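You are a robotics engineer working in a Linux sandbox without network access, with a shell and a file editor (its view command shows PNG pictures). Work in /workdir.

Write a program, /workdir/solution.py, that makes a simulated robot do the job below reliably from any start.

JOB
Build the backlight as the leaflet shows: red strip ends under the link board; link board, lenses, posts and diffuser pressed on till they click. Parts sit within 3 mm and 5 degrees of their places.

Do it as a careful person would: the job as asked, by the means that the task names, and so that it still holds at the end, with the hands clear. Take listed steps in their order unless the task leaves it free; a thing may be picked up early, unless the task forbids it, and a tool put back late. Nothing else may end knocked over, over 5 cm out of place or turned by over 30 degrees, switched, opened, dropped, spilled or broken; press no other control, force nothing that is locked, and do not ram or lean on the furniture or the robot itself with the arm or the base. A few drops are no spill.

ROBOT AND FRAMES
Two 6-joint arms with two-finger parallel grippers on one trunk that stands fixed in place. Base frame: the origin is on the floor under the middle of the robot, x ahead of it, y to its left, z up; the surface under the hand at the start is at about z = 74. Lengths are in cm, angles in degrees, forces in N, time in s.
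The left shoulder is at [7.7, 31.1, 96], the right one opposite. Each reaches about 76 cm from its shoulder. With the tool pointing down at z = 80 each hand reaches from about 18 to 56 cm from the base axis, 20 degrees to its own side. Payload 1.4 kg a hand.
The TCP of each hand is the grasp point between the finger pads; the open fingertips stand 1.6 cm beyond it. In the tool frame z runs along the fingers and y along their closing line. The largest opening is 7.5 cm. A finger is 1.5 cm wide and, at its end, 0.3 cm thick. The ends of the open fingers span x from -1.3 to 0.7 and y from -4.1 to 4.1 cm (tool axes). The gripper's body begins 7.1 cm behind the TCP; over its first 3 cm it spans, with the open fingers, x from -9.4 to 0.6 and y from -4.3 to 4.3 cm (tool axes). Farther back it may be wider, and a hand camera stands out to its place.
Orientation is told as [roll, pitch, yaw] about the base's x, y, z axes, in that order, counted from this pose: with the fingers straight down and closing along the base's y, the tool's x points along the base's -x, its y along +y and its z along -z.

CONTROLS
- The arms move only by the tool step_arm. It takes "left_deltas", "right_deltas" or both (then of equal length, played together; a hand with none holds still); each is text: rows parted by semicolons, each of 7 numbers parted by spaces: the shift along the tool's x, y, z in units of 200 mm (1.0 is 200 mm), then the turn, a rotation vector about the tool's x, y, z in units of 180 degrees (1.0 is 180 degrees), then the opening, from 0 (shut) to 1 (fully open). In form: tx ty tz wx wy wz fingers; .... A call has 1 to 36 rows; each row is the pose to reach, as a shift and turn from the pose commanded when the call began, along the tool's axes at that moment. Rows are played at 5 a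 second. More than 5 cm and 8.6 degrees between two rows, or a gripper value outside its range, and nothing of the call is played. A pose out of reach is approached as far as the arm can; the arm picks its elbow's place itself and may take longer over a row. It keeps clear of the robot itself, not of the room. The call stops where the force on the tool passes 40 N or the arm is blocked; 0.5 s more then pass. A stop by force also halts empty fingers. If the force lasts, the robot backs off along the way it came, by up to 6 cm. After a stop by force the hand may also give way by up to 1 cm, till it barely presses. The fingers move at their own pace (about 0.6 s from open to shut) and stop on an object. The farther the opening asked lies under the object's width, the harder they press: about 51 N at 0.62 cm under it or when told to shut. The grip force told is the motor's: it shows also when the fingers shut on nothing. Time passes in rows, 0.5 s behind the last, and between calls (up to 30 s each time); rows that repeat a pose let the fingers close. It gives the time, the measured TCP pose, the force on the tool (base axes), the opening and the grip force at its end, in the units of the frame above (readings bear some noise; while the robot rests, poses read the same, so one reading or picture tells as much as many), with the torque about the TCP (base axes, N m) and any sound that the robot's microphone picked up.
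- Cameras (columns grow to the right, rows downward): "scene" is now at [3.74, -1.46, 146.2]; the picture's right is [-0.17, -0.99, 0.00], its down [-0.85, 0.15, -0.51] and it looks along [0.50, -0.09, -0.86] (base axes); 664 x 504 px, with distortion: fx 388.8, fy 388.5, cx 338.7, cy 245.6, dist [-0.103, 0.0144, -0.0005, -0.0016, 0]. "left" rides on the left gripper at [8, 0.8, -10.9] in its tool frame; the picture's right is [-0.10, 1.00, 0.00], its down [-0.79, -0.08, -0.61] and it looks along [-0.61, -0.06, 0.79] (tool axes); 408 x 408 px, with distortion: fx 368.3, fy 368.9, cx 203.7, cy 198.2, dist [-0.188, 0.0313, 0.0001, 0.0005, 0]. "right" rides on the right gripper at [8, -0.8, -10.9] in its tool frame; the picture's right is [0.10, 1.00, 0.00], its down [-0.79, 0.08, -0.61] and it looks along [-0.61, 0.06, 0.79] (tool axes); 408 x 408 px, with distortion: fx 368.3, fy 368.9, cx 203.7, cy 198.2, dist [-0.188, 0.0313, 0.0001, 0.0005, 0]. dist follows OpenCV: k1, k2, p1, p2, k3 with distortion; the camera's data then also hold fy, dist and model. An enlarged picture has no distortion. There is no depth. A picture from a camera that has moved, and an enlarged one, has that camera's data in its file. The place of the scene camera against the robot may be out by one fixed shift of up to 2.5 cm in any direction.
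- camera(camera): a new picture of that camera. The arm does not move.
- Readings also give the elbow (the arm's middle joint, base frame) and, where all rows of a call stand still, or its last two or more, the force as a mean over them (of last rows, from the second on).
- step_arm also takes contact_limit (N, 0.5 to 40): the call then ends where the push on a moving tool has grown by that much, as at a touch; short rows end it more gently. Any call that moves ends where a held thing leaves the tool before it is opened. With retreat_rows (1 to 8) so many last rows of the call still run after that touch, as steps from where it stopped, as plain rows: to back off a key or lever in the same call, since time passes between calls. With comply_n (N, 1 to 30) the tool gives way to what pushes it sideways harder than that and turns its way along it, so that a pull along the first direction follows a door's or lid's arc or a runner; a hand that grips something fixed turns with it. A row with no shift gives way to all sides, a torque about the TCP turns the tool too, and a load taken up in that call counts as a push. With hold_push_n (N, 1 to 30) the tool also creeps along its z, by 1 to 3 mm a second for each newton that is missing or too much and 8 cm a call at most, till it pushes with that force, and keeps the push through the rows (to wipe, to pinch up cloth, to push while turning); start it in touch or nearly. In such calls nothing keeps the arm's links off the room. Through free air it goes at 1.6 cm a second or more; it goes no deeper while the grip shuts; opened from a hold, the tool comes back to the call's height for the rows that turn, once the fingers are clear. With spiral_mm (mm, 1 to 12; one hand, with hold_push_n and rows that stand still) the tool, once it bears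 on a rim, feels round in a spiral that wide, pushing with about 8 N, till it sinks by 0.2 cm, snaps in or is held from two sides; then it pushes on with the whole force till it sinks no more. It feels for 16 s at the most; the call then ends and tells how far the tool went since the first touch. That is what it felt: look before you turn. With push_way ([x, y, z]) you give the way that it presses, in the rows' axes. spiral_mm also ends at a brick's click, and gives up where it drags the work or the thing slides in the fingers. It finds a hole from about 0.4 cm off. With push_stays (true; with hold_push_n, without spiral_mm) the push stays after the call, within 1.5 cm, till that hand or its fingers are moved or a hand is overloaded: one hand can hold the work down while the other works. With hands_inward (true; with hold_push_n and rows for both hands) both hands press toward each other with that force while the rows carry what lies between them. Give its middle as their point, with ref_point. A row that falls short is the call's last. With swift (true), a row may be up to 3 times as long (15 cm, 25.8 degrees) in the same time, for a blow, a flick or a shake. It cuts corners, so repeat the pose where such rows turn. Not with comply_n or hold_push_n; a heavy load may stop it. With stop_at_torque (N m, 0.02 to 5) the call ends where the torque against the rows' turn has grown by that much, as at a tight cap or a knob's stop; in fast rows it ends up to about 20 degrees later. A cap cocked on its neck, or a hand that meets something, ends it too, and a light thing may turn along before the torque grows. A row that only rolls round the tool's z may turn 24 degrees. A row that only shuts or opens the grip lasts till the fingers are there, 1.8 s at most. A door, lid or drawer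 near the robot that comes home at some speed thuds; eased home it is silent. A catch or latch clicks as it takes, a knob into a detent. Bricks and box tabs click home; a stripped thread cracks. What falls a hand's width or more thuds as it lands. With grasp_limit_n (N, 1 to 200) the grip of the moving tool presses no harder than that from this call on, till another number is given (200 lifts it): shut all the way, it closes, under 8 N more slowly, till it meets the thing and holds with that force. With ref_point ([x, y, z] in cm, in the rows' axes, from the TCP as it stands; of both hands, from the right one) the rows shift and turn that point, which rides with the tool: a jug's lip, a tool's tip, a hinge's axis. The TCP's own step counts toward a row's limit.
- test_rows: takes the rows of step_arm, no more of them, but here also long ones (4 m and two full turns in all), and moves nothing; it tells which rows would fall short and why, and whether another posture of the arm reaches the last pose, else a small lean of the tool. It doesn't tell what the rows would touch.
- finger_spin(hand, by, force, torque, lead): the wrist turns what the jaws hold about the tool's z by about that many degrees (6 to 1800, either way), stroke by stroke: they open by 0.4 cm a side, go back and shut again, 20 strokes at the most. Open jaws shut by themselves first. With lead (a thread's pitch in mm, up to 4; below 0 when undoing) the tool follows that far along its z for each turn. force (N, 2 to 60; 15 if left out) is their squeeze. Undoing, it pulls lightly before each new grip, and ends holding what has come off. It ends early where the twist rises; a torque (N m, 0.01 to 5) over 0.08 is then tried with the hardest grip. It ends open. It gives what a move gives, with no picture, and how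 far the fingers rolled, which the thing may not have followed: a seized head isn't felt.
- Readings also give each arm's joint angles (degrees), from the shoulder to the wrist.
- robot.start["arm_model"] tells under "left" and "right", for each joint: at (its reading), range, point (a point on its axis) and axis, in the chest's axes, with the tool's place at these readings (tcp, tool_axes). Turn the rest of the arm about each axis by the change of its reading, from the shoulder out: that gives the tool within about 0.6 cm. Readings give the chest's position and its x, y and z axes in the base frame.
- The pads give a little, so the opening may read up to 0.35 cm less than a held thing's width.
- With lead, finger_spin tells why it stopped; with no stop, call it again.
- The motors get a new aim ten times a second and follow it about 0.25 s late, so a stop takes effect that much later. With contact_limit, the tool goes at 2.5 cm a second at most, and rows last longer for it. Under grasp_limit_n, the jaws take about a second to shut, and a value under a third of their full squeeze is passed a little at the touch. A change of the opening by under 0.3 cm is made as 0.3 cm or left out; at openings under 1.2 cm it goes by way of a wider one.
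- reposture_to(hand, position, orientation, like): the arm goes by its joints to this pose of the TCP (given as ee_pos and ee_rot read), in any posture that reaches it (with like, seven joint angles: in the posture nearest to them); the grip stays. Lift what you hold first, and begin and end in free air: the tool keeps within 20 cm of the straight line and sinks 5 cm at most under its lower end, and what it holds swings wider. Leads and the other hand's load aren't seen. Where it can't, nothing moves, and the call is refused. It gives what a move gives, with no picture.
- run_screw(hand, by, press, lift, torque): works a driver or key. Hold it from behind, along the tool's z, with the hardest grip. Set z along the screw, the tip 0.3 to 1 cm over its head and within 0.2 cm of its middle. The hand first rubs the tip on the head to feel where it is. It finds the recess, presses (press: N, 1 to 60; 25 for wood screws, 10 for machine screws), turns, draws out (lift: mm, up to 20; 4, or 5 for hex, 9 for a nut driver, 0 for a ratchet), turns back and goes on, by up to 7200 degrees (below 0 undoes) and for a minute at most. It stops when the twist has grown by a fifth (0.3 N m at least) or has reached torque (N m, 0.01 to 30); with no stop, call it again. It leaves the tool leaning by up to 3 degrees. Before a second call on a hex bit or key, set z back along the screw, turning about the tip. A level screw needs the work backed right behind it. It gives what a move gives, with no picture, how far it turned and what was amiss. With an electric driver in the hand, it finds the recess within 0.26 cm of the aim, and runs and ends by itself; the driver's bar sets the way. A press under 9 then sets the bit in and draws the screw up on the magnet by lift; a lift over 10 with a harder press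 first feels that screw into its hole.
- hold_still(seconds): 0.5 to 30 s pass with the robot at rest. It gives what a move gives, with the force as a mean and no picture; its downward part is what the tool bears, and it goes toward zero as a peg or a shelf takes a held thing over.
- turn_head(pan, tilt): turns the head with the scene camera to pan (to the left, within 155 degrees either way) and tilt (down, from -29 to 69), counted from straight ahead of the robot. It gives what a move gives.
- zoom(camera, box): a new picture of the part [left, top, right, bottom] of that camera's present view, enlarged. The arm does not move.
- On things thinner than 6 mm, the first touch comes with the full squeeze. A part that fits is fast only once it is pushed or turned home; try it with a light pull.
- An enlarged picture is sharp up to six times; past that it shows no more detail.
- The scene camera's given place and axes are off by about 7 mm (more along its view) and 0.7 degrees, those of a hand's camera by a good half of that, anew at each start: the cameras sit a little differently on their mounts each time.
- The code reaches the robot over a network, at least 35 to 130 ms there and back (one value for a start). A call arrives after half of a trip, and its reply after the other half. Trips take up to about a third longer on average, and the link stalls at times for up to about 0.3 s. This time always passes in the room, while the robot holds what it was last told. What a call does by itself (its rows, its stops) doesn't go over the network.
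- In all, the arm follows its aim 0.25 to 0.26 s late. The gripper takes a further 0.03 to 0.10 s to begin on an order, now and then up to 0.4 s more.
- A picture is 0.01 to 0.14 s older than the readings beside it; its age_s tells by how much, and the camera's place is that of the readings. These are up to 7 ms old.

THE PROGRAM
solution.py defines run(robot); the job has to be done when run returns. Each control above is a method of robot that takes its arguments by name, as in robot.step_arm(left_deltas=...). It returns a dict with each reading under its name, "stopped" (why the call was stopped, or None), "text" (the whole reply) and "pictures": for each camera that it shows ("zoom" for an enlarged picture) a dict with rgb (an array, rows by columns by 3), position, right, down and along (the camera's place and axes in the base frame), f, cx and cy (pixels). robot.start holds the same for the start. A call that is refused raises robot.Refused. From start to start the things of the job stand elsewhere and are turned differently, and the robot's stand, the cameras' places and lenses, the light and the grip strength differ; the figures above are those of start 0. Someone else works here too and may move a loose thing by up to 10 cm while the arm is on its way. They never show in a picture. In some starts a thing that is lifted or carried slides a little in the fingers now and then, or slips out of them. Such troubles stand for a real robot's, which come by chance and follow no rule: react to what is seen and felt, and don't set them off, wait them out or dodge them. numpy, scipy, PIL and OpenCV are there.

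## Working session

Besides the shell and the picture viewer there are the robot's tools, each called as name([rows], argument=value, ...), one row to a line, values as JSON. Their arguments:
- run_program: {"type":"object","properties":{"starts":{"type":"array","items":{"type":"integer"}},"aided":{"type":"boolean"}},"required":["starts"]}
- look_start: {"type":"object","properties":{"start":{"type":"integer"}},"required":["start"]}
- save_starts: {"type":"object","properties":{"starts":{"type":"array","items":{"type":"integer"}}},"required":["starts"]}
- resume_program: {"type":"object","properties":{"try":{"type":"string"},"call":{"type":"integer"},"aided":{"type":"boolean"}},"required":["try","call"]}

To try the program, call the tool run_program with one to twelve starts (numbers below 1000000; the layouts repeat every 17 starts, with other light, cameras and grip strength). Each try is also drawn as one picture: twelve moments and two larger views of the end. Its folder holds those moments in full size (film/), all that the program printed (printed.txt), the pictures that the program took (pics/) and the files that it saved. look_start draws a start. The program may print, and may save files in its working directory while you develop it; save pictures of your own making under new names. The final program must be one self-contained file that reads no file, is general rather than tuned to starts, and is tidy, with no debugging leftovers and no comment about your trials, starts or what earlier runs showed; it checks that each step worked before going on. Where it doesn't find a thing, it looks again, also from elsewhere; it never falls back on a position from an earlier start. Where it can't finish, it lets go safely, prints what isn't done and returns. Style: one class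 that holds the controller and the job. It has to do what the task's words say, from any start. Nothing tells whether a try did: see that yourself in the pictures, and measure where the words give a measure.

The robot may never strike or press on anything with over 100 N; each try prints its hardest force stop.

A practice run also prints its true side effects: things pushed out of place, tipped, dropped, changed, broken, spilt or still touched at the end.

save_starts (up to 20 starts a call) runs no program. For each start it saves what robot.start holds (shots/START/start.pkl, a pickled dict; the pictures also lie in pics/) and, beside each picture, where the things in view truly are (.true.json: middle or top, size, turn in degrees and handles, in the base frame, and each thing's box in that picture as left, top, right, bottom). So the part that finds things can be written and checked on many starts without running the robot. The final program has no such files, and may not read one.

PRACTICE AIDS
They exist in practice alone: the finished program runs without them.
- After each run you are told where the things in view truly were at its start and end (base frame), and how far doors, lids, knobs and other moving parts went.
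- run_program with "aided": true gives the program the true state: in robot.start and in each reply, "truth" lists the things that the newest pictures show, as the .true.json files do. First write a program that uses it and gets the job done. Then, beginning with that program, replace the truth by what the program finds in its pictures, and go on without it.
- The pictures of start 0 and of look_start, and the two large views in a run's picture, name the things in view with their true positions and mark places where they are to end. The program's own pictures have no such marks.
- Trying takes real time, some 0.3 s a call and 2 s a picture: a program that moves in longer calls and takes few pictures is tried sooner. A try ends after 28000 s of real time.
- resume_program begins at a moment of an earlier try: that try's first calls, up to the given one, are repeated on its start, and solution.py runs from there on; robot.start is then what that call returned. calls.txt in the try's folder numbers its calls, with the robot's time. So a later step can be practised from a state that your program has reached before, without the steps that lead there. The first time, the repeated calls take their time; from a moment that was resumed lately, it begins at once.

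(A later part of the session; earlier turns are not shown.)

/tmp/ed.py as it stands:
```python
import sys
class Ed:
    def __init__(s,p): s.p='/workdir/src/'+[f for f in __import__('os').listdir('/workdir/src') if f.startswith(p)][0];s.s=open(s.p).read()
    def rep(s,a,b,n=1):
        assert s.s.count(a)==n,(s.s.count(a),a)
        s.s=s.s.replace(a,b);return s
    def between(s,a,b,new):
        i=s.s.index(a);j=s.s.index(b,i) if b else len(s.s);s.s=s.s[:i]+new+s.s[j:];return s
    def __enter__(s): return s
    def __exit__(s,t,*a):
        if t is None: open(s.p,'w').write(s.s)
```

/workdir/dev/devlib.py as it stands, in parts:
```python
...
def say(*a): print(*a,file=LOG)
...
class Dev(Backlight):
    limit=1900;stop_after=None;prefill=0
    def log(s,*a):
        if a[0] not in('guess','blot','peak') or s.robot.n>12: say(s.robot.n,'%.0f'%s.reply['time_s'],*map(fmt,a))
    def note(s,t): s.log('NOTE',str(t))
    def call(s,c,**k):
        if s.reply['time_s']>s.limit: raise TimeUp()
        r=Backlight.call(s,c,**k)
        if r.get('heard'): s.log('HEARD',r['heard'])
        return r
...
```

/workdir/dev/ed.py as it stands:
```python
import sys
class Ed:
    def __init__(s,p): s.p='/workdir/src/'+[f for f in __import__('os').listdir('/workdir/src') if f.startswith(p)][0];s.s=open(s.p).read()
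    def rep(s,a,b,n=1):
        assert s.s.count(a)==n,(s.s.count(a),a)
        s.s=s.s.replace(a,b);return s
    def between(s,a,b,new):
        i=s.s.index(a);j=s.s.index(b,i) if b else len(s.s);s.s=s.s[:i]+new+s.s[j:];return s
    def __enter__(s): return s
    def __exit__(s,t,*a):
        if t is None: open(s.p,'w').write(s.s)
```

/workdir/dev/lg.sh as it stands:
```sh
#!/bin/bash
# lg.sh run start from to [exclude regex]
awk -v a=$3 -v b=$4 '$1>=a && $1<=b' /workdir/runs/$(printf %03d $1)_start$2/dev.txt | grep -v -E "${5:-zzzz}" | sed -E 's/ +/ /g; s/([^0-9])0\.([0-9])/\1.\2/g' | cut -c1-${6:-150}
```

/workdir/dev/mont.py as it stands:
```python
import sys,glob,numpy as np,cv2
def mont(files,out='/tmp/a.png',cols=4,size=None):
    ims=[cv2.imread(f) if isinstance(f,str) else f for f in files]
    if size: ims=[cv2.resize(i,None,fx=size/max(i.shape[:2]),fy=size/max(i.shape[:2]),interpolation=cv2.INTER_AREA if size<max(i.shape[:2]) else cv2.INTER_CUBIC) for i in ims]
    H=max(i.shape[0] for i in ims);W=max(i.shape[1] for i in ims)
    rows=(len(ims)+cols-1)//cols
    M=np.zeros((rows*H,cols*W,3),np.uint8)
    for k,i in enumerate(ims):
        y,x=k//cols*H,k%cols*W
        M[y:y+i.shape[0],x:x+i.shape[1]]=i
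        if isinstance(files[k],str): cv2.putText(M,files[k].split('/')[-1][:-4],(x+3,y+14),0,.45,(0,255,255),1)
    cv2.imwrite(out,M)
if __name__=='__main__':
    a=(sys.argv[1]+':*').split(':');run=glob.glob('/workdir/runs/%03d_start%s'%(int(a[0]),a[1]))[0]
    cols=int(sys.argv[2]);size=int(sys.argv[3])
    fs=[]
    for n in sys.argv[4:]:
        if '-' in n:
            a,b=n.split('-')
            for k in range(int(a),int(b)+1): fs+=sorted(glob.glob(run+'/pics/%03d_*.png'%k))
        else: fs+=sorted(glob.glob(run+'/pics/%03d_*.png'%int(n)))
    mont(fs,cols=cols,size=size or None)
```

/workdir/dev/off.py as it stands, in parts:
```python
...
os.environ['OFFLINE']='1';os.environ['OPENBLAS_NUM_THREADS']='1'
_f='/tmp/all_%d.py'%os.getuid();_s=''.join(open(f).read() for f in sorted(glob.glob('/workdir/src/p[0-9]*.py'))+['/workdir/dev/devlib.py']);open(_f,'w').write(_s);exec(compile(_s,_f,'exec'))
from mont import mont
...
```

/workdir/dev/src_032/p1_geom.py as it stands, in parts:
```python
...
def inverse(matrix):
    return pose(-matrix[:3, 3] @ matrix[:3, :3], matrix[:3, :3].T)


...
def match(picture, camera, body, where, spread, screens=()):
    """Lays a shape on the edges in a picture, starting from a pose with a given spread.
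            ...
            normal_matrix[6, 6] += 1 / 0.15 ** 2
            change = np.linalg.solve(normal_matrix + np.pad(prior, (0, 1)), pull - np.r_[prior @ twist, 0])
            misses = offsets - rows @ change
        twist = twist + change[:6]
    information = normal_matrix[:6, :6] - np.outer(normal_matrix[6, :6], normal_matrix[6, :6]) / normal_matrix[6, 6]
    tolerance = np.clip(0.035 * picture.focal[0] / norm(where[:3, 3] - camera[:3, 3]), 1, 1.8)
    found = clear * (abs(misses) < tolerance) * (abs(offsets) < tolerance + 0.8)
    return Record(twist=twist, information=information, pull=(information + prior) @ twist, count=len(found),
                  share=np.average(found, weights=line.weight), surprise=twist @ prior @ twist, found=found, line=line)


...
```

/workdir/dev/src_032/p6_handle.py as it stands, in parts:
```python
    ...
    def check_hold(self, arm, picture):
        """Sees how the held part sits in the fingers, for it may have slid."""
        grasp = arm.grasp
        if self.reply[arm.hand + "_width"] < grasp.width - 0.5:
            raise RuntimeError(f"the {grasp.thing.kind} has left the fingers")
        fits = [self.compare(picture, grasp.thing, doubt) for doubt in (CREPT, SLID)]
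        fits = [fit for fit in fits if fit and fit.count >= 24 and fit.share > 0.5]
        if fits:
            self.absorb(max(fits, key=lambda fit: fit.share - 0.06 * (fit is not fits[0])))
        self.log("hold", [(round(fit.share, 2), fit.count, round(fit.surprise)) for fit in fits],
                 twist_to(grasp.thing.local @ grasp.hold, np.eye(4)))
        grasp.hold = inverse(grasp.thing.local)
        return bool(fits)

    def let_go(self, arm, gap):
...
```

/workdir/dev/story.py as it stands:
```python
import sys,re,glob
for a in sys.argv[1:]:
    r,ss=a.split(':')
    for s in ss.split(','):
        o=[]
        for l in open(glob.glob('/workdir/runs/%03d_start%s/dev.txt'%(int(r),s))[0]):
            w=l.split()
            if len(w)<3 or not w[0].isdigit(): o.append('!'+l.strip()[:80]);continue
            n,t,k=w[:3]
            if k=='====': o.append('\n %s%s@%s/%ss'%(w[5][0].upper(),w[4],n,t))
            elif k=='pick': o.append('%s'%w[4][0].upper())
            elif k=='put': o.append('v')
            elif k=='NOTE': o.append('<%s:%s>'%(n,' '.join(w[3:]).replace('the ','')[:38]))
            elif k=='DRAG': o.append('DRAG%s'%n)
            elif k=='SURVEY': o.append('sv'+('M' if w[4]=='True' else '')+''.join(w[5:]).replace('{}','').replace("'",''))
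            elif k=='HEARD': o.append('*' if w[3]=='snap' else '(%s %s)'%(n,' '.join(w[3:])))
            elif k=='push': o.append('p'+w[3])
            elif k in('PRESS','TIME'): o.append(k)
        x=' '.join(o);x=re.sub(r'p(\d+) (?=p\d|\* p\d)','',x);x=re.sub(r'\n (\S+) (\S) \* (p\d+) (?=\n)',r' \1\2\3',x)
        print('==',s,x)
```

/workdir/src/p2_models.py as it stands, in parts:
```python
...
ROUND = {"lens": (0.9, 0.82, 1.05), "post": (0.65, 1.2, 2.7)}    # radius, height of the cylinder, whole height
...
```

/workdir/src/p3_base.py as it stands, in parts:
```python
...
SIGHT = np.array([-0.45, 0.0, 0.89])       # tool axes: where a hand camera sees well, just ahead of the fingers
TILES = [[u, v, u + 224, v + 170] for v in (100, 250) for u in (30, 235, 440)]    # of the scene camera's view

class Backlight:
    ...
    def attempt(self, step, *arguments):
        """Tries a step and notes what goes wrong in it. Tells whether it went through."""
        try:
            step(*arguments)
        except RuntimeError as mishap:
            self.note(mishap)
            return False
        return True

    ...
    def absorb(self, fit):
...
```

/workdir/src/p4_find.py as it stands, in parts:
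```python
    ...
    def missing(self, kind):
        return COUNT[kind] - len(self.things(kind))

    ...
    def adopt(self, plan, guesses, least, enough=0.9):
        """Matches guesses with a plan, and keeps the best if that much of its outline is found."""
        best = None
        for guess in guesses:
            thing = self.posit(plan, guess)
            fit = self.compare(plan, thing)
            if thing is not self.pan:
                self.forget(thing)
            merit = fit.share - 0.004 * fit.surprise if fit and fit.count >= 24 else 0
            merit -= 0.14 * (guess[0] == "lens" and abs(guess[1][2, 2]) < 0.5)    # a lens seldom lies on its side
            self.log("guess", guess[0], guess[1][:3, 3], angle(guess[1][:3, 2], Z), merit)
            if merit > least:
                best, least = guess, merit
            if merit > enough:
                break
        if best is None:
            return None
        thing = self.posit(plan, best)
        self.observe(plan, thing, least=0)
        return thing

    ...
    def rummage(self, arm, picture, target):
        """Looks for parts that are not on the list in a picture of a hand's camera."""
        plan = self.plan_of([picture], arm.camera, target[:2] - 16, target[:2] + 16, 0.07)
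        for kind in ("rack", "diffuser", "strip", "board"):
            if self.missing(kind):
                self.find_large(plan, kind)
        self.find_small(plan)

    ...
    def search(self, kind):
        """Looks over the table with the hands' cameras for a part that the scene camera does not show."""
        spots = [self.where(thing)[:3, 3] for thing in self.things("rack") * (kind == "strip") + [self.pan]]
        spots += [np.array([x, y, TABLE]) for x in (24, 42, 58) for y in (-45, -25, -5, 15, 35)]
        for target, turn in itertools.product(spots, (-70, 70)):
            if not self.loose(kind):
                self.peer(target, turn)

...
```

```bash
cd /workdir/dev; export PYTHONPATH=$PYTHONPATH:.; python3 - <<'E'
from ed import Ed
with Ed('p6') as e:
    e.rep('''        self.rummage(arm, picture, before[:3, 3])
        self.up_to_date &= self.missing(thing.kind) <= 0
''','''        self.rummage(arm, picture, before[:3, 3])
        self.up_to_date &= self.missing(thing.kind) <= 0 and thing.kind != "diffuser"    # that is too large for one view
''')
E
bash lg.sh 32 101 585 690 "guess|blot|peak|seat \(" 140 | head -120
```

```text
585 924 target err [-.09 -.04 .01] tilt 90/90
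586 926 width 1.17 [.02 .03 .09 .06 -.31 .15]
588 928 hold ((.99 77 1) (.99 75 1)) [-.02 .01 .03 .16 -.33 .22]
588 928 true err [-.06 .02 .05] tilt 90/90
588 928 holding inf (7.71 14.82 0 [30.00 -4.00 74.00])
590 937 hold ((.97 77 0) (.97 79 0)) [.01 -.01 -.01 -.01 .04 -.02]
590 937 true err [-.14 .06 .01] tilt 18/18
594 943 put [.29 .18 .07 .30 -.40 .14]
597 946 pick post right [30.51 -3.75 74.00] 1.86 7.48 1.30 [-.26 -.09 1.84] 24.00 False
605 955 at grasp [-.14 -.09 -.05 .10 .20 .05]
606 955 target err [-.07 .01 .02] tilt 0/0
607 957 width 1.21 [.10 -.09 .08 -.05 .31 -.06]
609 959 hold ((.95 64 1) (.97 64 0)) [.02 .01 .10 .17 .12 .07]
609 959 true err [-.10 .03 .06] tilt 1/0
609 959 holding 5.58 None
611 962 hold ((.89 64 1) (1.00 41 1)) [.09 -.01 .08 -.54 -9.17 -.27]
611 962 true err [-.11 -.11 -.10] tilt 10/1
611 962 NOTE the post has turned in the fingers
612 964 holding 23.70 None
614 967 hold ((1.00 40 0) (.98 47 0)) [.01 -.00 -.01 -.21 -.12 -.13]
614 967 true err [.02 .07 -.12] tilt 1/10
616 969 hold ((.95 39 1) (.95 40 1)) [-.02 .00 .02 -.17 .11 -.11]
616 969 true err [-.08 .01 -.17] tilt 3/7
618 971 hold ((1.00 39 0) (1.00 39 0)) [-.01 .00 .02 -.06 .16 -.04]
618 971 true err [-.10 -.03 -.19] tilt 2/7
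618 971 miss .56 [.04 .03 .00 .01 -.20 .00]
619 973 down [-.17 -.06 .41 -.04 .42 .06]
620 973 hold ((1.00 39 0) (1.00 39 0)) [-.01 .00 .01 -.06 .17 -.04]
620 973 true err [-.03 .07 -.20] tilt 0/9
620 973 seen down [-.16 -.07 .42 .06 .56 .07]
621 974 down [-.14 -.06 .39 .17 1.04 .34]
622 974 hold ((1.00 39 0) (1.00 39 0)) [-.01 .00 .01 -.07 .24 -.05]
622 974 true err [.01 .06 -.21] tilt 1/10
622 974 seen down [-.16 -.07 .41 .32 1.29 .34]
623 976 down [-.18 -.06 .40 .49 1.34 .53]
624 976 hold ((1.00 39 0) (.84 39 1)) [-.01 .00 .01 -.05 .15 -.04]
624 976 true err [-.02 .05 -.21] tilt 2/10
624 976 seen down [-.17 -.06 .39 .60 1.45 .50]
625 978 down [-.18 -.06 .38 .60 1.45 .50]
626 978 hold ((1.00 39 0) (1.00 40 1)) [-.00 -.00 .00 -.05 .10 -.04]
626 978 true err [-.01 .04 -.22] tilt 2/10
626 978 seen down [-.17 -.06 .38 .70 1.52 .47]
627 980 down [-.18 -.05 .38 1.18 1.40 .86]
628 980 hold ((1.00 39 0) (1.00 49 1)) [-.00 -.00 .00 -.06 .12 -.04]
628 980 true err [-.02 .04 -.23] tilt 2/10
628 980 seen down [-.17 -.06 .38 1.28 1.49 .81]
629 982 down [-1.34 -.25 .32 1.26 3.96 .82]
630 982 hold ((1.00 39 0) (1.00 31 0)) [-.00 -.00 .00 -.07 .15 -.05]
630 982 true err [-.22 .03 -.19] tilt 4/12
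630 982 obs True pan 11 [29.58 -21.36 74.00] .83 47 s26
630 982 seen down [-1.21 -.31 .24 1.25 3.76 .88]
630 982 NOTE the post came down beside its place
634 994 NOTE the right arm does not follow its aim
643 998 SURVEY moved False {}
643 998 holding 31.11 (4.38 15.37 0 [42.00 -40.00 74.00])
645 1009 hold ((1.00 40 0) (1.00 33 0)) [.01 -.00 -.01 -.01 -.01 -.00]
645 1009 true err [-.09 .04 -.22] tilt 1/7
647 1012 hold ((.96 39 0) (.95 31 0)) [-.00 .00 -.01 -.02 .11 -.02]
647 1012 true err [.02 -.01 -.18] tilt 2/6
649 1013 hold ((.98 39 0) (.99 39 0)) [.01 .00 .00 .12 -.59 .09]
649 1013 true err [.02 -.12 -.14] tilt 2/7
649 1013 miss .52 [.07 .01 .00 .38 .16 -.00]
651 1015 hold ((.98 39 0) (.98 39 1)) [-.00 .00 .00 .02 .13 .01]
651 1015 true err [.05 -.10 -.19] tilt 2/6
651 1015 miss .46 [-.03 -.01 .00 .40 .38 -.00]
652 1017 down [-.18 -.01 .40 -.34 -.10 -.04]
653 1017 hold ((1.00 39 0) (.94 39 1)) [.00 .00 .00 .07 -.22 .05]
653 1017 true err [-.06 -.09 -.20] tilt 1/8
653 1017 seen down [-.14 -.01 .39 -.46 -.34 -.07]
654 1019 down [-.13 -.02 .38 -.58 -.19 -.08]
655 1019 hold ((.96 39 0) (.96 39 0)) [-.00 .00 .01 .04 .11 .02]
655 1019 true err [-.01 -.09 -.23] tilt 1/8
655 1019 seen down [-.14 -.01 .39 -.59 -.03 -.10]
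656 1020 down [-.15 -.01 .38 -.59 -.03 -.12]
657 1020 hold ((.99 39 0) (.97 39 2)) [.00 .00 .00 .05 -.17 .03]
657 1020 true err [-.02 -.08 -.23] tilt 1/8
657 1020 seen down [-.14 -.01 .38 -.69 -.16 -.14]
658 1022 down [-.14 -.03 .36 -.79 .08 -.14]
659 1022 hold ((.96 39 0) (.97 39 1)) [-.00 .00 .00 .02 .12 .01]
659 1022 true err [-.02 -.09 -.24] tilt 1/8
659 1022 seen down [-.15 -.02 .38 -.75 .22 -.15]
660 1023 down [-.14 -.02 .37 -.75 .22 -.17]
661 1023 hold ((.99 39 0) (.98 31 0)) [-.00 -.00 -.00 -.03 .08 -.02]
661 1023 true err [-.01 -.08 -.23] tilt 1/8
661 1023 seen down [-.15 -.01 .38 -.67 .30 -.17]
662 1026 down [-.37 .00 .46 -.36 .91 -.26]
663 1026 hold ((.97 39 0) (.96 31 0)) [-.00 .00 .00 -.02 .09 -.01]
663 1026 true err [-.02 .03 -.14] tilt 1/9
663 1026 obs True pan 11 [29.45 -21.32 74.00] .82 33 s12
663 1026 seen down [-.33 -.05 .43 -.43 .92 -.33]
664 1028 down [-.33 -.06 .38 -.84 1.06 -.63]
665 1028 hold ((.96 39 0) (.96 39 0)) [-.00 .00 -.00 -.01 .07 -.01]
665 1028 true err [.02 -.02 -.22] tilt 1/9
665 1028 seen down [-.33 -.05 .40 -.78 1.13 -.69]
666 1030 down [-.35 .04 .41 -.22 1.16 -.52]
667 1030 hold ((1.00 39 0) (.99 39 0)) [.00 -.00 -.00 -.04 .04 -.02]
667 1030 true err [-.09 .06 -.19] tilt 1/9
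667 1030 seen down [-.33 -.03 .40 -.31 1.15 -.52]
668 1032 down [-.35 -.07 .39 -.60 1.28 -.67]
669 1032 hold ((1.00 39 0) (1.00 39 0)) [-.00 -.00 -.00 -.04 .06 -.03]
669 1032 true err [-.10 -.04 -.21] tilt 1/9
669 1032 seen down [-.35 -.05 .40 -.53 1.33 -.76]
669 1032 NOTE the post came down beside its place
671 1036 holding 39.80 (4.40 15.39 0 [42.00 -40.00 74.00])
673 1044 hold ((1.00 39 0) (1.00 41 0)) [.02 -.00 -.01 -.01 -.05 -.00]
673 1044 true err [.04 .05 -.16] tilt 8/1
677 1050 put [.20 -.09 -.14 -.43 -.79 .37]
680 1053 pick post right [42.06 -39.93 74.00] 1.19 10.99 1.30 [-.20 -.12 1.85] 17.37 False
687 1060 at grasp [-.09 -.06 -.02 .04 .15 -.16]
688 1060 target err [.05 -.09 .03] tilt 0/0
689 1062 width 1.19 [-.03 -.14 .03 .06 .19 .20]
```

```bash
cd /workdir/dev; cat > g6.py <<'E'
import glob,re
rows=[]
for run in (26,27,29,32):
  for d in sorted(glob.glob('/workdir/runs/%03d_start*'%run)):
    try: L=open(d+'/dev.txt').read().split('\n')
    except: continue
    kind=None;prev=None
    for i,l in enumerate(L):
        m=re.match(r'\d+ \d+ pick (\w+)',l)
        if m: kind=m[1];prev=None
        m=re.match(r'(\d+) \d+ hold \(\(([\d.]+) (\d+) (\d+)\) \(([\d.]+) (\d+) (\d+)\)\) \[(.*)\]',l)
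        if m:
            s1,c1,s2,c2=float(m[2]),int(m[3]),float(m[5]),int(m[6]);tw=[float(x) for x in m[8].split()]
            t=re.search(r'err \[(.*)\] tilt (\d+)/(\d+)',L[i+1])
            if t and kind in('post','lens') and s2-.06>=s1-.005 and (abs(tw[4])>3 or max(map(abs,tw[:3]))>.15):
                print(run,d.split('start')[-1],m[1],kind,'%.2f %d | %.2f %d s%s'%(s1,c1,s2,c2,m[7]),'tw %.2f %.2f %.0f'%(tw[0],tw[2],tw[4]),'err',t[1],'tilt',t[2],t[3])
E
python3 g6.py | sed -E 's/([^0-9])0\.([0-9])/\1.\2/g' | head -100; python3 g6.py | wc -l
```

```text
26 35 517 post .89 66 | 1.00 40 s3 tw -.33 .34 14 err -.07 -.03 -.16 tilt 2 13
26 36 230 lens .81 37 | .94 37 s1 tw -.14 .27 2 err .22 .20 -.13 tilt 1 2
26 41 150 lens .94 33 | 1.00 35 s0 tw -.08 .16 0 err .09 .17 -.15 tilt 0 1
26 41 487 post .92 61 | .98 59 s4 tw -.11 .41 -4 err .49 .07 -.06 tilt 90 90
26 42 205 lens .75 34 | .98 35 s1 tw -.19 .30 2 err .21 .14 -.14 tilt 2 2
26 42 575 post .84 69 | 1.00 47 s4 tw -.32 .39 14 err -.01 .01 -.23 tilt 2 13
26 42 625 post .78 64 | 1.00 40 s2 tw -.24 .28 12 err -.19 .07 -.05 tilt 2 15
26 44 329 lens .93 30 | 1.00 33 s0 tw .13 -.18 -3 err -.07 -.06 .07 tilt 3 1
26 44 536 post .84 75 | 1.00 51 s3 tw -.25 .35 14 err -.06 .08 -.22 tilt 4 18
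26 45 360 lens .83 32 | .98 33 s0 tw .12 -.19 -2 err -.08 .16 .18 tilt 3 1
26 46 130 lens .87 35 | .94 36 s1 tw -.12 .20 1 err -.01 -.02 -.13 tilt 1 1
26 46 190 lens .79 38 | .95 38 s0 tw -.10 .17 1 err .18 .28 -.15 tilt 1 0
26 47 283 lens .92 37 | 1.00 40 s1 tw .14 -.24 -1 err -.22 -.16 .24 tilt 2 1
26 47 301 lens .89 39 | .97 36 s0 tw -.11 .20 3 err -.10 -.08 .09 tilt 3 3
27 48 270 lens .89 36 | .97 33 s4 tw .66 .35 -13 err -.02 .16 -.48 tilt 14 1
27 48 274 lens .69 28 | .99 36 s4 tw -.71 -.20 13 err -.09 -.03 -.08 tilt 13 15
27 49 417 post .87 71 | 1.00 46 s3 tw -.26 .33 13 err .03 .21 -.18 tilt 5 18
27 51 279 lens .87 40 | .95 40 s1 tw -.12 .18 2 err -.03 .06 .07 tilt 1 2
27 54 482 lens .62 33 | .91 32 s1 tw -.23 -.05 9 err .09 .08 -.02 tilt 9 13
27 54 611 lens .82 37 | .90 34 s0 tw .00 -.07 3 err .16 -.06 .12 tilt 3 1
27 54 778 post .79 70 | 1.00 44 s2 tw -.26 .30 12 err -.14 -.04 -.23 tilt 7 18
29 69 464 post .69 70 | 1.00 50 s3 tw -.28 .39 14 err .09 .18 -.17 tilt 5 19
29 70 218 lens .74 35 | .95 35 s1 tw -.17 .27 2 err .25 .04 -.10 tilt 2 2
29 70 222 lens .86 35 | .97 35 s0 tw .14 -.19 -2 err .02 .03 .05 tilt 3 0
29 70 274 lens .87 38 | .98 38 s1 tw .14 -.21 -2 err -.20 -.08 .14 tilt 3 0
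29 70 298 lens .70 38 | .94 38 s1 tw -.19 .32 2 err .13 -.02 -.09 tilt 1 2
29 71 601 post .52 67 | .63 64 s1 tw .29 -.11 -1 err -.22 .24 .19 tilt 19 18
29 72 301 lens .82 34 | .91 34 s1 tw -.13 .22 2 err .03 -.19 -.11 tilt 2 2
29 75 178 lens .79 33 | .90 33 s1 tw .22 -.29 -2 err -.13 .05 .25 tilt 2 0
29 75 365 lens .75 38 | .82 36 s1 tw -.10 .18 1 err .10 -.12 -.09 tilt 1 2
29 84 635 post .73 65 | .95 38 s5 tw -.00 .27 -16 err .06 -.02 -.29 tilt 17 1
32 100 508 post .81 65 | 1.00 50 s3 tw -.26 .33 13 err .01 -.00 -.22 tilt 5 18
32 101 278 lens .87 33 | .96 34 s1 tw -.11 .18 1 err .01 -.13 -.21 tilt 0 1
32 101 611 post .89 64 | 1.00 41 s1 tw .09 .08 -9 err -.11 -.11 -.10 tilt 10 1
32 86 226 lens .65 35 | .94 34 s1 tw -.17 .29 2 err .17 .15 -.22 tilt 1 1
32 86 253 lens .94 39 | 1.00 41 s1 tw .13 -.23 -2 err -.09 .02 .13 tilt 3 1
32 88 251 lens .92 33 | .99 34 s0 tw .10 -.16 -0 err -.06 .06 .18 tilt 0 1
32 88 385 lens .74 37 | .81 37 s0 tw -.09 .16 1 err .06 -.17 -.15 tilt 1 1
32 88 414 lens .80 37 | .93 37 s0 tw -.10 .17 1 err .17 -.16 -.08 tilt 1 0
32 90 227 lens .90 36 | .97 35 s1 tw .14 -.21 -2 err -.05 .04 .13 tilt 3 2
32 93 521 post .61 71 | 1.00 42 s8 tw -.26 -.46 19 err .03 .06 -.27 tilt 5 7
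32 93 575 post .89 72 | 1.00 48 s5 tw -.37 .44 16 err .00 .01 -.37 tilt 3 13
32 97 184 lens .72 35 | .84 36 s1 tw -.11 .19 1 err -.05 .01 -.25 tilt 0 1
32 97 188 lens .89 36 | .97 35 s0 tw .12 -.18 -1 err -.05 .05 -.02 tilt 2 0
32 97 247 lens .71 35 | .87 36 s1 tw -.16 .25 2 err .20 -.09 -.10 tilt 2 2
32 97 251 lens .84 34 | .96 34 s0 tw .13 -.19 -1 err -.12 .12 -.02 tilt 2 0
32 97 285 lens .82 35 | .89 37 s1 tw .16 -.24 -2 err -.19 .20 .14 tilt 2 1
47
```

```bash
cd /workdir/dev; sed -e "s/kind in('post','lens')/kind not in('post','lens')/" g6.py > g7.py; python3 g7.py | sed -E 's/([^0-9])0\.([0-9])/\1.\2/g' | head -60; grep -h -i -E "slid|slip" ../runs/032_start*/printed.txt ../runs/032_start*/*.json 2>/dev/null | head; ls ../runs/032_start93
```

```text
26 40 139 board .80 147 | .88 145 s1 tw .02 .25 -0 err -.01 -.04 -.07 tilt 1 1
27 51 83 strip .81 85 | .88 88 s2 tw .12 -.08 4 err .19 -.08 -.11 tilt 3 2
27 53 130 strip .59 136 | .80 125 s1 tw .11 -.04 -4 err 2.52 -1.31 3.34 tilt 4 6
27 67 393 strip .87 82 | 1.00 84 s2 tw .12 .02 -4 err -.04 -.13 -.01 tilt 6 10
27 67 396 strip .90 81 | .98 84 s5 tw .08 .02 -3 err .06 -.03 -.05 tilt 6 9
27 67 399 strip .77 82 | .86 84 s3 tw .10 -.01 -3 err .04 .03 .05 tilt 6 7
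27 67 445 strip .82 90 | 1.00 89 s1 tw .10 -.05 -3 err .03 -.11 .02 tilt 5 5
27 67 451 strip .88 83 | 1.00 84 s0 tw .07 .02 -3 err .02 .01 .00 tilt 5 5
32 100 571 diffuser .60 109 | .79 104 s4 tw -.44 .38 -2 err .43 .24 -.06 tilt 2 3
32 101 726 diffuser .87 31 | 1.00 26 s4 tw .35 .17 -7 err -.13 .03 .82 tilt 7 2
32 85 87 strip .58 85 | .66 86 s2 tw -.12 -.16 6 err .21 -.26 -.21 tilt 6 5
32 85 89 strip .84 86 | .93 87 s1 tw .21 -.03 -7 err .21 .43 -.18 tilt 6 8
32 86 116 board .69 162 | .93 134 s1 tw -.06 .09 4 err .14 -.26 .10 tilt 27 23
calls.txt
dev.txt
film
film.png
log.pk
log.pk1
log.pk2
pics
printed.txt
solution.py
```

```bash
cd /workdir/dev; export PYTHONPATH=$PYTHONPATH:.; python3 - <<'E'
from ed import Ed
with Ed('p6') as e:
    e.rep('''        if fits:
            self.absorb(max(fits, key=lambda fit: fit.share - 0.06 * (fit is not fits[0])))
''','''        if fits:    # a small round outline fits many poses, so there a slide must show plainly
            margin = 0.25 if grasp.thing.kind in ROUND else 0.06
            self.absorb(max(fits, key=lambda fit: fit.share - margin * (fit is not fits[0])))
''')
E
bash lg.sh 32 85 70 112 "guess|blot|peak" 150 | head -70; echo; bash lg.sh 32 97 116 135 "guess|blot|peak|seat \(" 150
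```

```text
71 128 put [-.45 .10 -.53 .14 .53 -.04]
74 131 pick strip right [46.48 -39.90 76.02] 9.93 10.85 1.28 [-10.76 -.06 1.93] 6.07 False
83 144 at grasp [-.07 -.02 .10 -.05 -.13 .12]
83 144 target err [.20 .07 -.03] tilt 1/0
84 145 width 1.27 [-.03 -.07 -.10 -.14 -.05 -.11]
87 150 hold ((.58 85 7) (.66 86 2)) [-.12 -.05 -.16 -.31 6.05 -1.68]
87 150 true err [.21 -.26 -.21] tilt 6/5
87 150 holding 1.31 None
89 156 hold ((.84 86 8) (.93 87 1)) [.21 -.01 -.03 -.35 -6.98 -.21]
89 156 true err [.21 .43 -.18] tilt 6/8
89 156 seat ((pan .93 164 2) (strip .83 99 1))
92 158 hold ((.87 87 1) (.87 86 0)) [-.04 .01 .04 .32 .49 .20]
92 158 true err [.15 .30 -.16] tilt 1/4
92 158 seat ((pan .92 160 1) (strip .95 78 1))
95 160 hold ((.89 87 0) (.85 86 0)) [-.02 .00 .00 -.01 .32 .05]
95 160 true err [.07 .23 -.16] tilt 1/4
95 160 seat ((pan .88 144 0) (strip .98 62 1))
96 160 miss .43 [.12 -.08 .00 .40 -.10 -.41]
98 162 hold ((.85 88 0) (.87 86 0)) [-.01 .00 .01 .06 .30 .01]
98 162 true err [.08 .30 -.15] tilt 1/4
98 162 seat ((pan .90 136 1) (strip .98 62 0))
99 162 miss .35 [.10 .05 .00 .75 -.08 .13]
101 163 hold ((.85 88 0) (.87 86 0)) [-.02 .00 .02 .12 .19 .07]
101 163 true err [.14 .33 -.13] tilt 1/4
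101 163 seat ((pan .92 133 1) (strip .97 66 1))
102 163 miss .24 [-.00 .02 .00 .94 .33 .06]
103 165 down [-.06 -.04 .26 -1.09 -.00 .22]
104 165 hold ((.88 88 0) (.87 86 0)) [-.00 -.00 -.00 .02 .08 .02]
104 165 true err [.02 .32 -.13] tilt 1/3
104 165 seat ((pan .88 143 1) (strip 1.00 56 0))
105 165 seen down [-.05 -.02 .27 -1.15 -.01 .23]
106 167 pushed [-.07 -.06 .17 -1.00 .15 .15]
110 172 check True .47 [-.03 -.13 .22 -2.84 -.64 -.71]
110 172 NOTE the strip is not down on its place
112 175 pick strip right [42.43 -22.05 75.29] .65 1.13 1.80 [.02 .00 1.23] 2.89 False

116 188 hold ((1.05 133 0) (1.05 133 0)) [-.01 .00 .01 .02 -.01 -.04]
116 188 true err [.03 -.03 -.01] tilt 1/1
116 188 miss .58 [.14 -.15 .00 .04 -.25 -.02]
118 190 hold ((1.02 132 0) (1.01 132 0)) [.00 .00 -.01 -.02 .00 .03]
118 190 true err [.10 .04 .10] tilt 1/1
118 190 miss .34 [.10 .07 .00 .38 -.11 .12]
120 192 hold ((1.04 132 0) (1.03 132 0)) [-.00 .00 .01 .03 -.00 -.02]
120 192 true err [.00 .04 .05] tilt 1/1
120 192 miss .32 [.05 .02 .00 .11 .15 .13]
121 194 down [-.06 -.03 .26 .09 -.19 -.06]
122 194 hold ((.98 133 0) (.98 132 0)) [-.01 -.00 .01 -.03 -.05 .01]
122 194 true err [-.03 .01 .10] tilt 0/0
122 194 seen down [-.05 .01 .26 .16 -.24 -.07]
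123 196 push 8.00 (.00 .30 9.00) 0
124 198 push 14.00 (-.30 .70 17.10) 0
125 200 push 20.00 (-.50 .70 23.00) 0
126 202 push 26.00 (-.60 .80 27.40) 0
127 204 NOTE the left arm stopped: stopped in row 6 (left hand): the arm was blocked (hand on something outside); the commanded pose is now the measur
127 204 push 32.00 (-1.20 .50 10.20) 0
128 205 NOTE the board did not click
131 212 holding 115.35 (3.59 8.62 0 [34.00 56.00 74.00])
134 217 hold ((.99 132 0) (.99 132 0)) [.01 -.00 -.00 -.00 .08 -.04]
134 217 true err [-1.10 .32 -.28] tilt 1/0
```

```bash
cd /workdir/dev; export PYTHONPATH=$PYTHONPATH:.; bash lg.sh 32 97 134 175 "guess|blot|peak|seat \(|hold|true|miss" 150; python3 story.py 32:97 | cut -c1-400 | head -20; grep -h "did not click" ../runs/0{26,27,29,32}_start*/dev.txt | cut -d' ' -f3- | sort | uniq -c
```

```text
138 224 put [-.17 -.12 -.19 -.32 .33 -.05]
141 227 pick board left [33.85 55.81 73.99] 3.85 5.09 1.72 [-.02 .00 2.00] .60 False
143 231 obs False rack 87 [33.44 30.59 74.00] .58 24 s8
143 231 obs True lens 43 [42.26 49.05 73.98] .90 50 s15
148 236 at grasp [-.09 .04 .05 .14 -.07 .20]
148 236 target err [-.77 .24 -.01] tilt 1/0
149 238 width 1.68 [.09 -.01 -.05 -.16 .01 -.20]
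153 244 obs True pan 11 [44.51 -1.02 74.02] .93 305 s21
162 254 down [-.05 .00 .37 .30 -.03 .06]
163 254 seen down [-.02 -.01 .41 .28 -.06 .06]
164 256 down [-.06 .09 .23 .54 .04 -.08]
165 256 seen down [-.05 .08 .24 .50 .03 -.15]
166 258 push 8.00 (-.10 .20 8.60) 0
167 260 push 14.00 (-1.80 .90 15.60) 0
168 262 HEARD snap
168 262 push 20.00 (-2.20 1.30 21.00) 1
171 268 ==== SEAT 3 lens
171 268 pick lens left [29.17 7.54 74.00] .54 1.42 1.80 [-.10 .09 1.87] 12.00 False
173 272 obs True pan 11 [44.47 -1.03 74.02] .93 111 s13
173 272 obs True lens 95 [29.22 7.52 74.01] .86 49 s15
== 97 svM sv 
 S0@29/67s L 
 S1@55/103s L sv 
 B2@92/142s L p8.00 p14.00 p20.00 p26.00 <127:left arm stopped: stopped in row 6 (le> p32.00 <128:board did not click> v L p8.00 p14.00 * p20.00 
 L3@171/268s L * p8.00 
 L4@200/303s L * p8.00 
 L5@233/343s L * p8.00 
 L6@265/388s L * 
 L7@292/422s L p8.00 * p14.00 
 L8@318/458s L p8.00 * p14.00 
 L9@344/492s L v R <379:right arm stopped: stopped in row 6 (r> sv L v R * p8.00 
 L10@439/626s DRAG439 sv L v R p8.00 * p14.00 
 P11@501/723s L v L p8.00 p14.00 * p20.00 
 P12@547/798s L v R p8.00 p14.00 * p20.00 
 P13@595/870s L v R v R <650:right arm stopped: stopped in row 7 (r> sv{post:1} sv{post:1} <672:no post can be reached> sv{post:1} <751:no post can be reached> sv{post:1} sv{post:1} <807:no post can be reached> sv{post:1} <822:no post can be reached> sv{post:1} R v R v R p8.00 p14.00 * p20.00 sv 
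 D14@933/1711s R <943:right arm stopped: stopped in row 6 (r> sv R PRESS p8.00 p14.00 * p20.00 <1002:backlight is built>
      6 NOTE the board did not click
      3 NOTE the lens did not click
      2 NOTE the post did not click
```

```bash
cd /workdir/dev; export PYTHONPATH=$PYTHONPATH:.; python3 - <<'E'
from ed import Ed
with Ed('p6') as e:
    e.rep('''        grasp.hold = inverse(grasp.thing.local)
        return bool(fits)
''','''        grasp.hold = inverse(grasp.thing.local)
''')
with Ed('p3') as e:
    e.rep('''        except RuntimeError as mishap:
            self.note(mishap)''','''        except MISHAPS as mishap:
            self.note(mishap)''')
    e.rep('''TILES = [[''','''MISHAPS = (RuntimeError, ValueError, IndexError, cv2.error)    # a failed check, or a picture that allows no fit
TILES = [[''')
s=open('devlib.py').read()
s=s.replace("limit=1900","limit=2300").replace("    def note(s,t): s.log('NOTE',str(t))","    def note(s,t):\n        s.log('NOTE',str(t))\n        if isinstance(t,Exception) and not isinstance(t,RuntimeError): say('TRACE',traceback.format_exc());print('TRACE',repr(t))")
open('devlib.py','w').write(s)
E
cat > final.py <<'E'
"""writes the clean program to the given path"""
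import ast,glob,sys
src=''.join(open(f).read() for f in sorted(glob.glob('/workdir/src/p[0-9]*.py')))
lines=src.split('\n');drop=set()
for n in ast.walk(ast.parse(src)):
    if isinstance(n,ast.Expr) and isinstance(n.value,ast.Call) and ast.unparse(n.value.func)=='self.log': drop|=set(range(n.lineno,n.end_lineno+1))
    if isinstance(n,ast.FunctionDef) and n.name=='log': drop|=set(range(n.lineno-1,n.end_lineno+1))
src='\n'.join(l for i,l in enumerate(lines,1) if i not in drop)
assert src.count(', found=found, line=line)')==1
src=src.replace(', found=found, line=line)',')')
ast.parse(src);open(sys.argv[1],'w').write(src)
E
python3 final.py /tmp/clean.py; wc /tmp/clean.py; cat > unused.py <<'E'
import ast,re,sys,collections
s=open(sys.argv[1]).read();t=ast.parse(s)
loads=collections.Counter();attrs=collections.Counter()
for n in ast.walk(t):
    if isinstance(n,ast.Name) and isinstance(n.ctx,ast.Load): loads[n.id]+=1
    if isinstance(n,ast.Attribute) and isinstance(n.ctx,ast.Load): attrs[n.attr]+=1
for n in ast.walk(t):
    if isinstance(n,ast.FunctionDef):
        if not loads[n.name] and not attrs[n.name]: print('unused def',n.name)
        st={x.id for x in ast.walk(n) if isinstance(x,ast.Name) and isinstance(x.ctx,ast.Store)}|{a.arg for a in n.args.args}
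        ld={x.id for x in ast.walk(n) if isinstance(x,ast.Name) and isinstance(x.ctx,ast.Load)}
        if st-ld-{'_'}: print('unused local',n.name,st-ld-{'_'})
    if isinstance(n,ast.Attribute) and isinstance(n.ctx,ast.Store) and not attrs[n.attr]: print('unused attr',n.attr)
    if isinstance(n,ast.Call) and ast.unparse(n.func) in('Record','self.new_node'):
        for k in n.keywords:
            if k.arg and not attrs[k.arg]: print('unused field',k.arg,n.lineno)
for n in t.body:
    if isinstance(n,ast.Assign):
        for x in ast.walk(n):
            if isinstance(x,ast.Name) and isinstance(x.ctx,ast.Store) and not loads[x.id]: print('unused const',x.id)
print('long',[(i,len(l)) for i,l in enumerate(s.split('\n'),1) if len(l)>120].__len__(),max(map(len,s.split('\n'))))
E
python3 unused.py /tmp/clean.py; python3 -m pyflakes /tmp/clean.py 2>&1 | head -5; awk 'length>120{print FILENAME": "FNR": "length}' /tmp/clean.py | wc -l
```

```text
  2157  14070 115544 /tmp/clean.py
unused def run
unused def __init__
unused local error_terms {'self'}
unused local footing {'self'}
unused local rows_along {'self'}
unused local lag {'self'}
unused local bulk {'self'}
unused local easiest_press {'self'}
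unused local miss {'self'}
unused field index 327
long 29 131
python3.13: No module named pyflakes
29
```

```bash
cd /workdir; awk 'length>120 && !/self.log/{print FILENAME":"FNR": "$0}' src/p*.py | sed 's/^src\///'; grep -n "\.index\|index=" src/*.py dev/devlib.py dev/off.py
```

```text
p1_geom.py:342:     lattice = np.stack(np.meshgrid(*[np.arange(-n, n + 1) * step / r for n, r in zip(counts, reach)]), -1).reshape(-1, 6)
p1_geom.py:345:     spots = pixels.astype(np.float32) + (twists @ motion.reshape(-1, 6).T).astype(np.float32).reshape(len(twists), -1, 2)
p1_geom.py:357:     response = np.where(shade.any(axis=1)[:, None], signed, np.sqrt(abs(np.hstack([nx * nx, nx * ny, ny * ny]) @ tensor)))
p1_geom.py:368:     """How far outward of each outline point its edge lies, how clear it is, and whether its inner side is the brighter."""
p1_geom.py:437:     spots = np.dstack(np.broadcast_arrays(low[0] + cell * np.arange(size[0]), high[1] - cell * np.arange(size[1])[:, None], TABLE))
p1_geom.py:476:     """The best places of a pattern of coloured rectangles in a plan, which may show only a part of it: score, pixel, yaw."""
p2_models.py:71:     return shape([box(span(0, 12.74), span(0, 7.74), (1.09, 1.1), LIGHT, step=0.7), box(span(0, 13), span(0, 8), (0.9, 1.09))]
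p2_models.py:88:           "rack": shape([box(*bar, (0, top), YELLOW, shortest=1.3, step=0.45) for bar, top in zip(RACK, (1.2, 1.2, 0.4))])}
p2_models.py:116:     points = np.array([[(x, y, 0.66 if x < -10 else STRIP_TOP) for y in (-0.4, 0.4)] for x in (-10.8, *np.arange(-8, 11, 0.6))])
p2_models.py:140: SAFE_TILT = {"strip": (45, 0, 0), "board": (42, 15, 0), "diffuser": (5, 0, 0), "lens": (36, 14, 14), "post": (24, 13, 0)}
p2_models.py:230:     return [(x, y, z) for (i, x), (j, y) in itertools.product(columns, rows) if x in xs or y in ys or i % 4 == j % 4 == 0]
p2_models.py:333:     """Ways to set a held part down at the origin, lengthwise along x: the tool's pose, the part's pose at rest, a cost."""
p3_base.py:227:             if node.kind == "post" and node.parent is None and self.within("diffuser", where[:3, 3]):    # white on white
p3_base.py:346:             arm.trail[way, range(6)] += np.where(slid, 0.3 * surplus, 0.6 * np.maximum(surplus, 0) * (abs(last_leg) > 0.04))
p4_find.py:65:             yield kind, where, np.r_[aside, aside, play, np.degrees([*(0.6 * play / reach[1::-1]), aside / reach.max()])]
p4_find.py:112:         masks["wood"] = cv2.morphologyEx(np.uint8(masks["wood"]), cv2.MORPH_TOPHAT, disc(2.5 / plan.cell))    # bars only
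p4_find.py:145:         for white in (strips & bright, sheet & bright):    # on a white part a lens shows by its tint, a post by its shade
p4_find.py:159:         heights = cv2.morphologyEx(self.heights(*self.things("lens", "post")), cv2.MORPH_OPEN, np.ones((5, 5), np.uint8))
p4_find.py:168:             thing = self.adopt(plan, self.small_guesses(plan, blot, heights), 0.66) if len(blot) < 8 * scale ** 2 else None
p4_find.py:227:             axes = spin(heading(target - shoulder(arm.hand)) * Z) @ spin(-lean * Y) @ spin(side * X) @ spin(turn * Z) @ DOWN
p5_plan.py:21:         low, close, above = (overreach(shifted(tools[index[near]], rise * Z), hand_points(2.5)) for rise in (-0.3, 1.5, APPROACH))
p5_plan.py:40:             options += [Record(**vars(grasp), arm=arm, thing=thing, heights=heights, effort=grasp.cost + cost, failed=False)
p5_plan.py:98:             options += [Record(tool=tools[k], rest=rests[k], flips=poise.flips, cost=cost + poise.cost + places.costs[k])
p5_plan.py:152:                 tools[:, 2, 3] -= np.minimum(clearance(all_heights, tools, points), clearance(heights, tools, points) - 0.25)
p5_plan.py:153:                 costs += self.visit_costs(arm, tools) + self.visit_costs(arm, shifted(tools, DRAG * way), heights, points)
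p5_plan.py:156:                     yield Record(arm=arm, thing=thing, way=way, cost=costs.min(), hold=inverse(where) @ tools[costs.argmin()])
p6_handle.py:16:         self.up_to_date &= self.missing(thing.kind) <= 0 and thing.kind != "diffuser"    # that is too large for one view
p6_handle.py:122:         path = [self.motor_joints(arm, shifted(start, length * plan.way)) + load for length in np.linspace(1, DRAG + 1, 6)]
p6_handle.py:194:         """Lowers the held part by the shoulder alone; if it lands on top of its pins, slides it till it drops over them."""
src/p1_geom.py:327:    return Record(index=index, pixels=pixels, normal=normal, shade=edges[:, 12:15] * rim[:, None],
```

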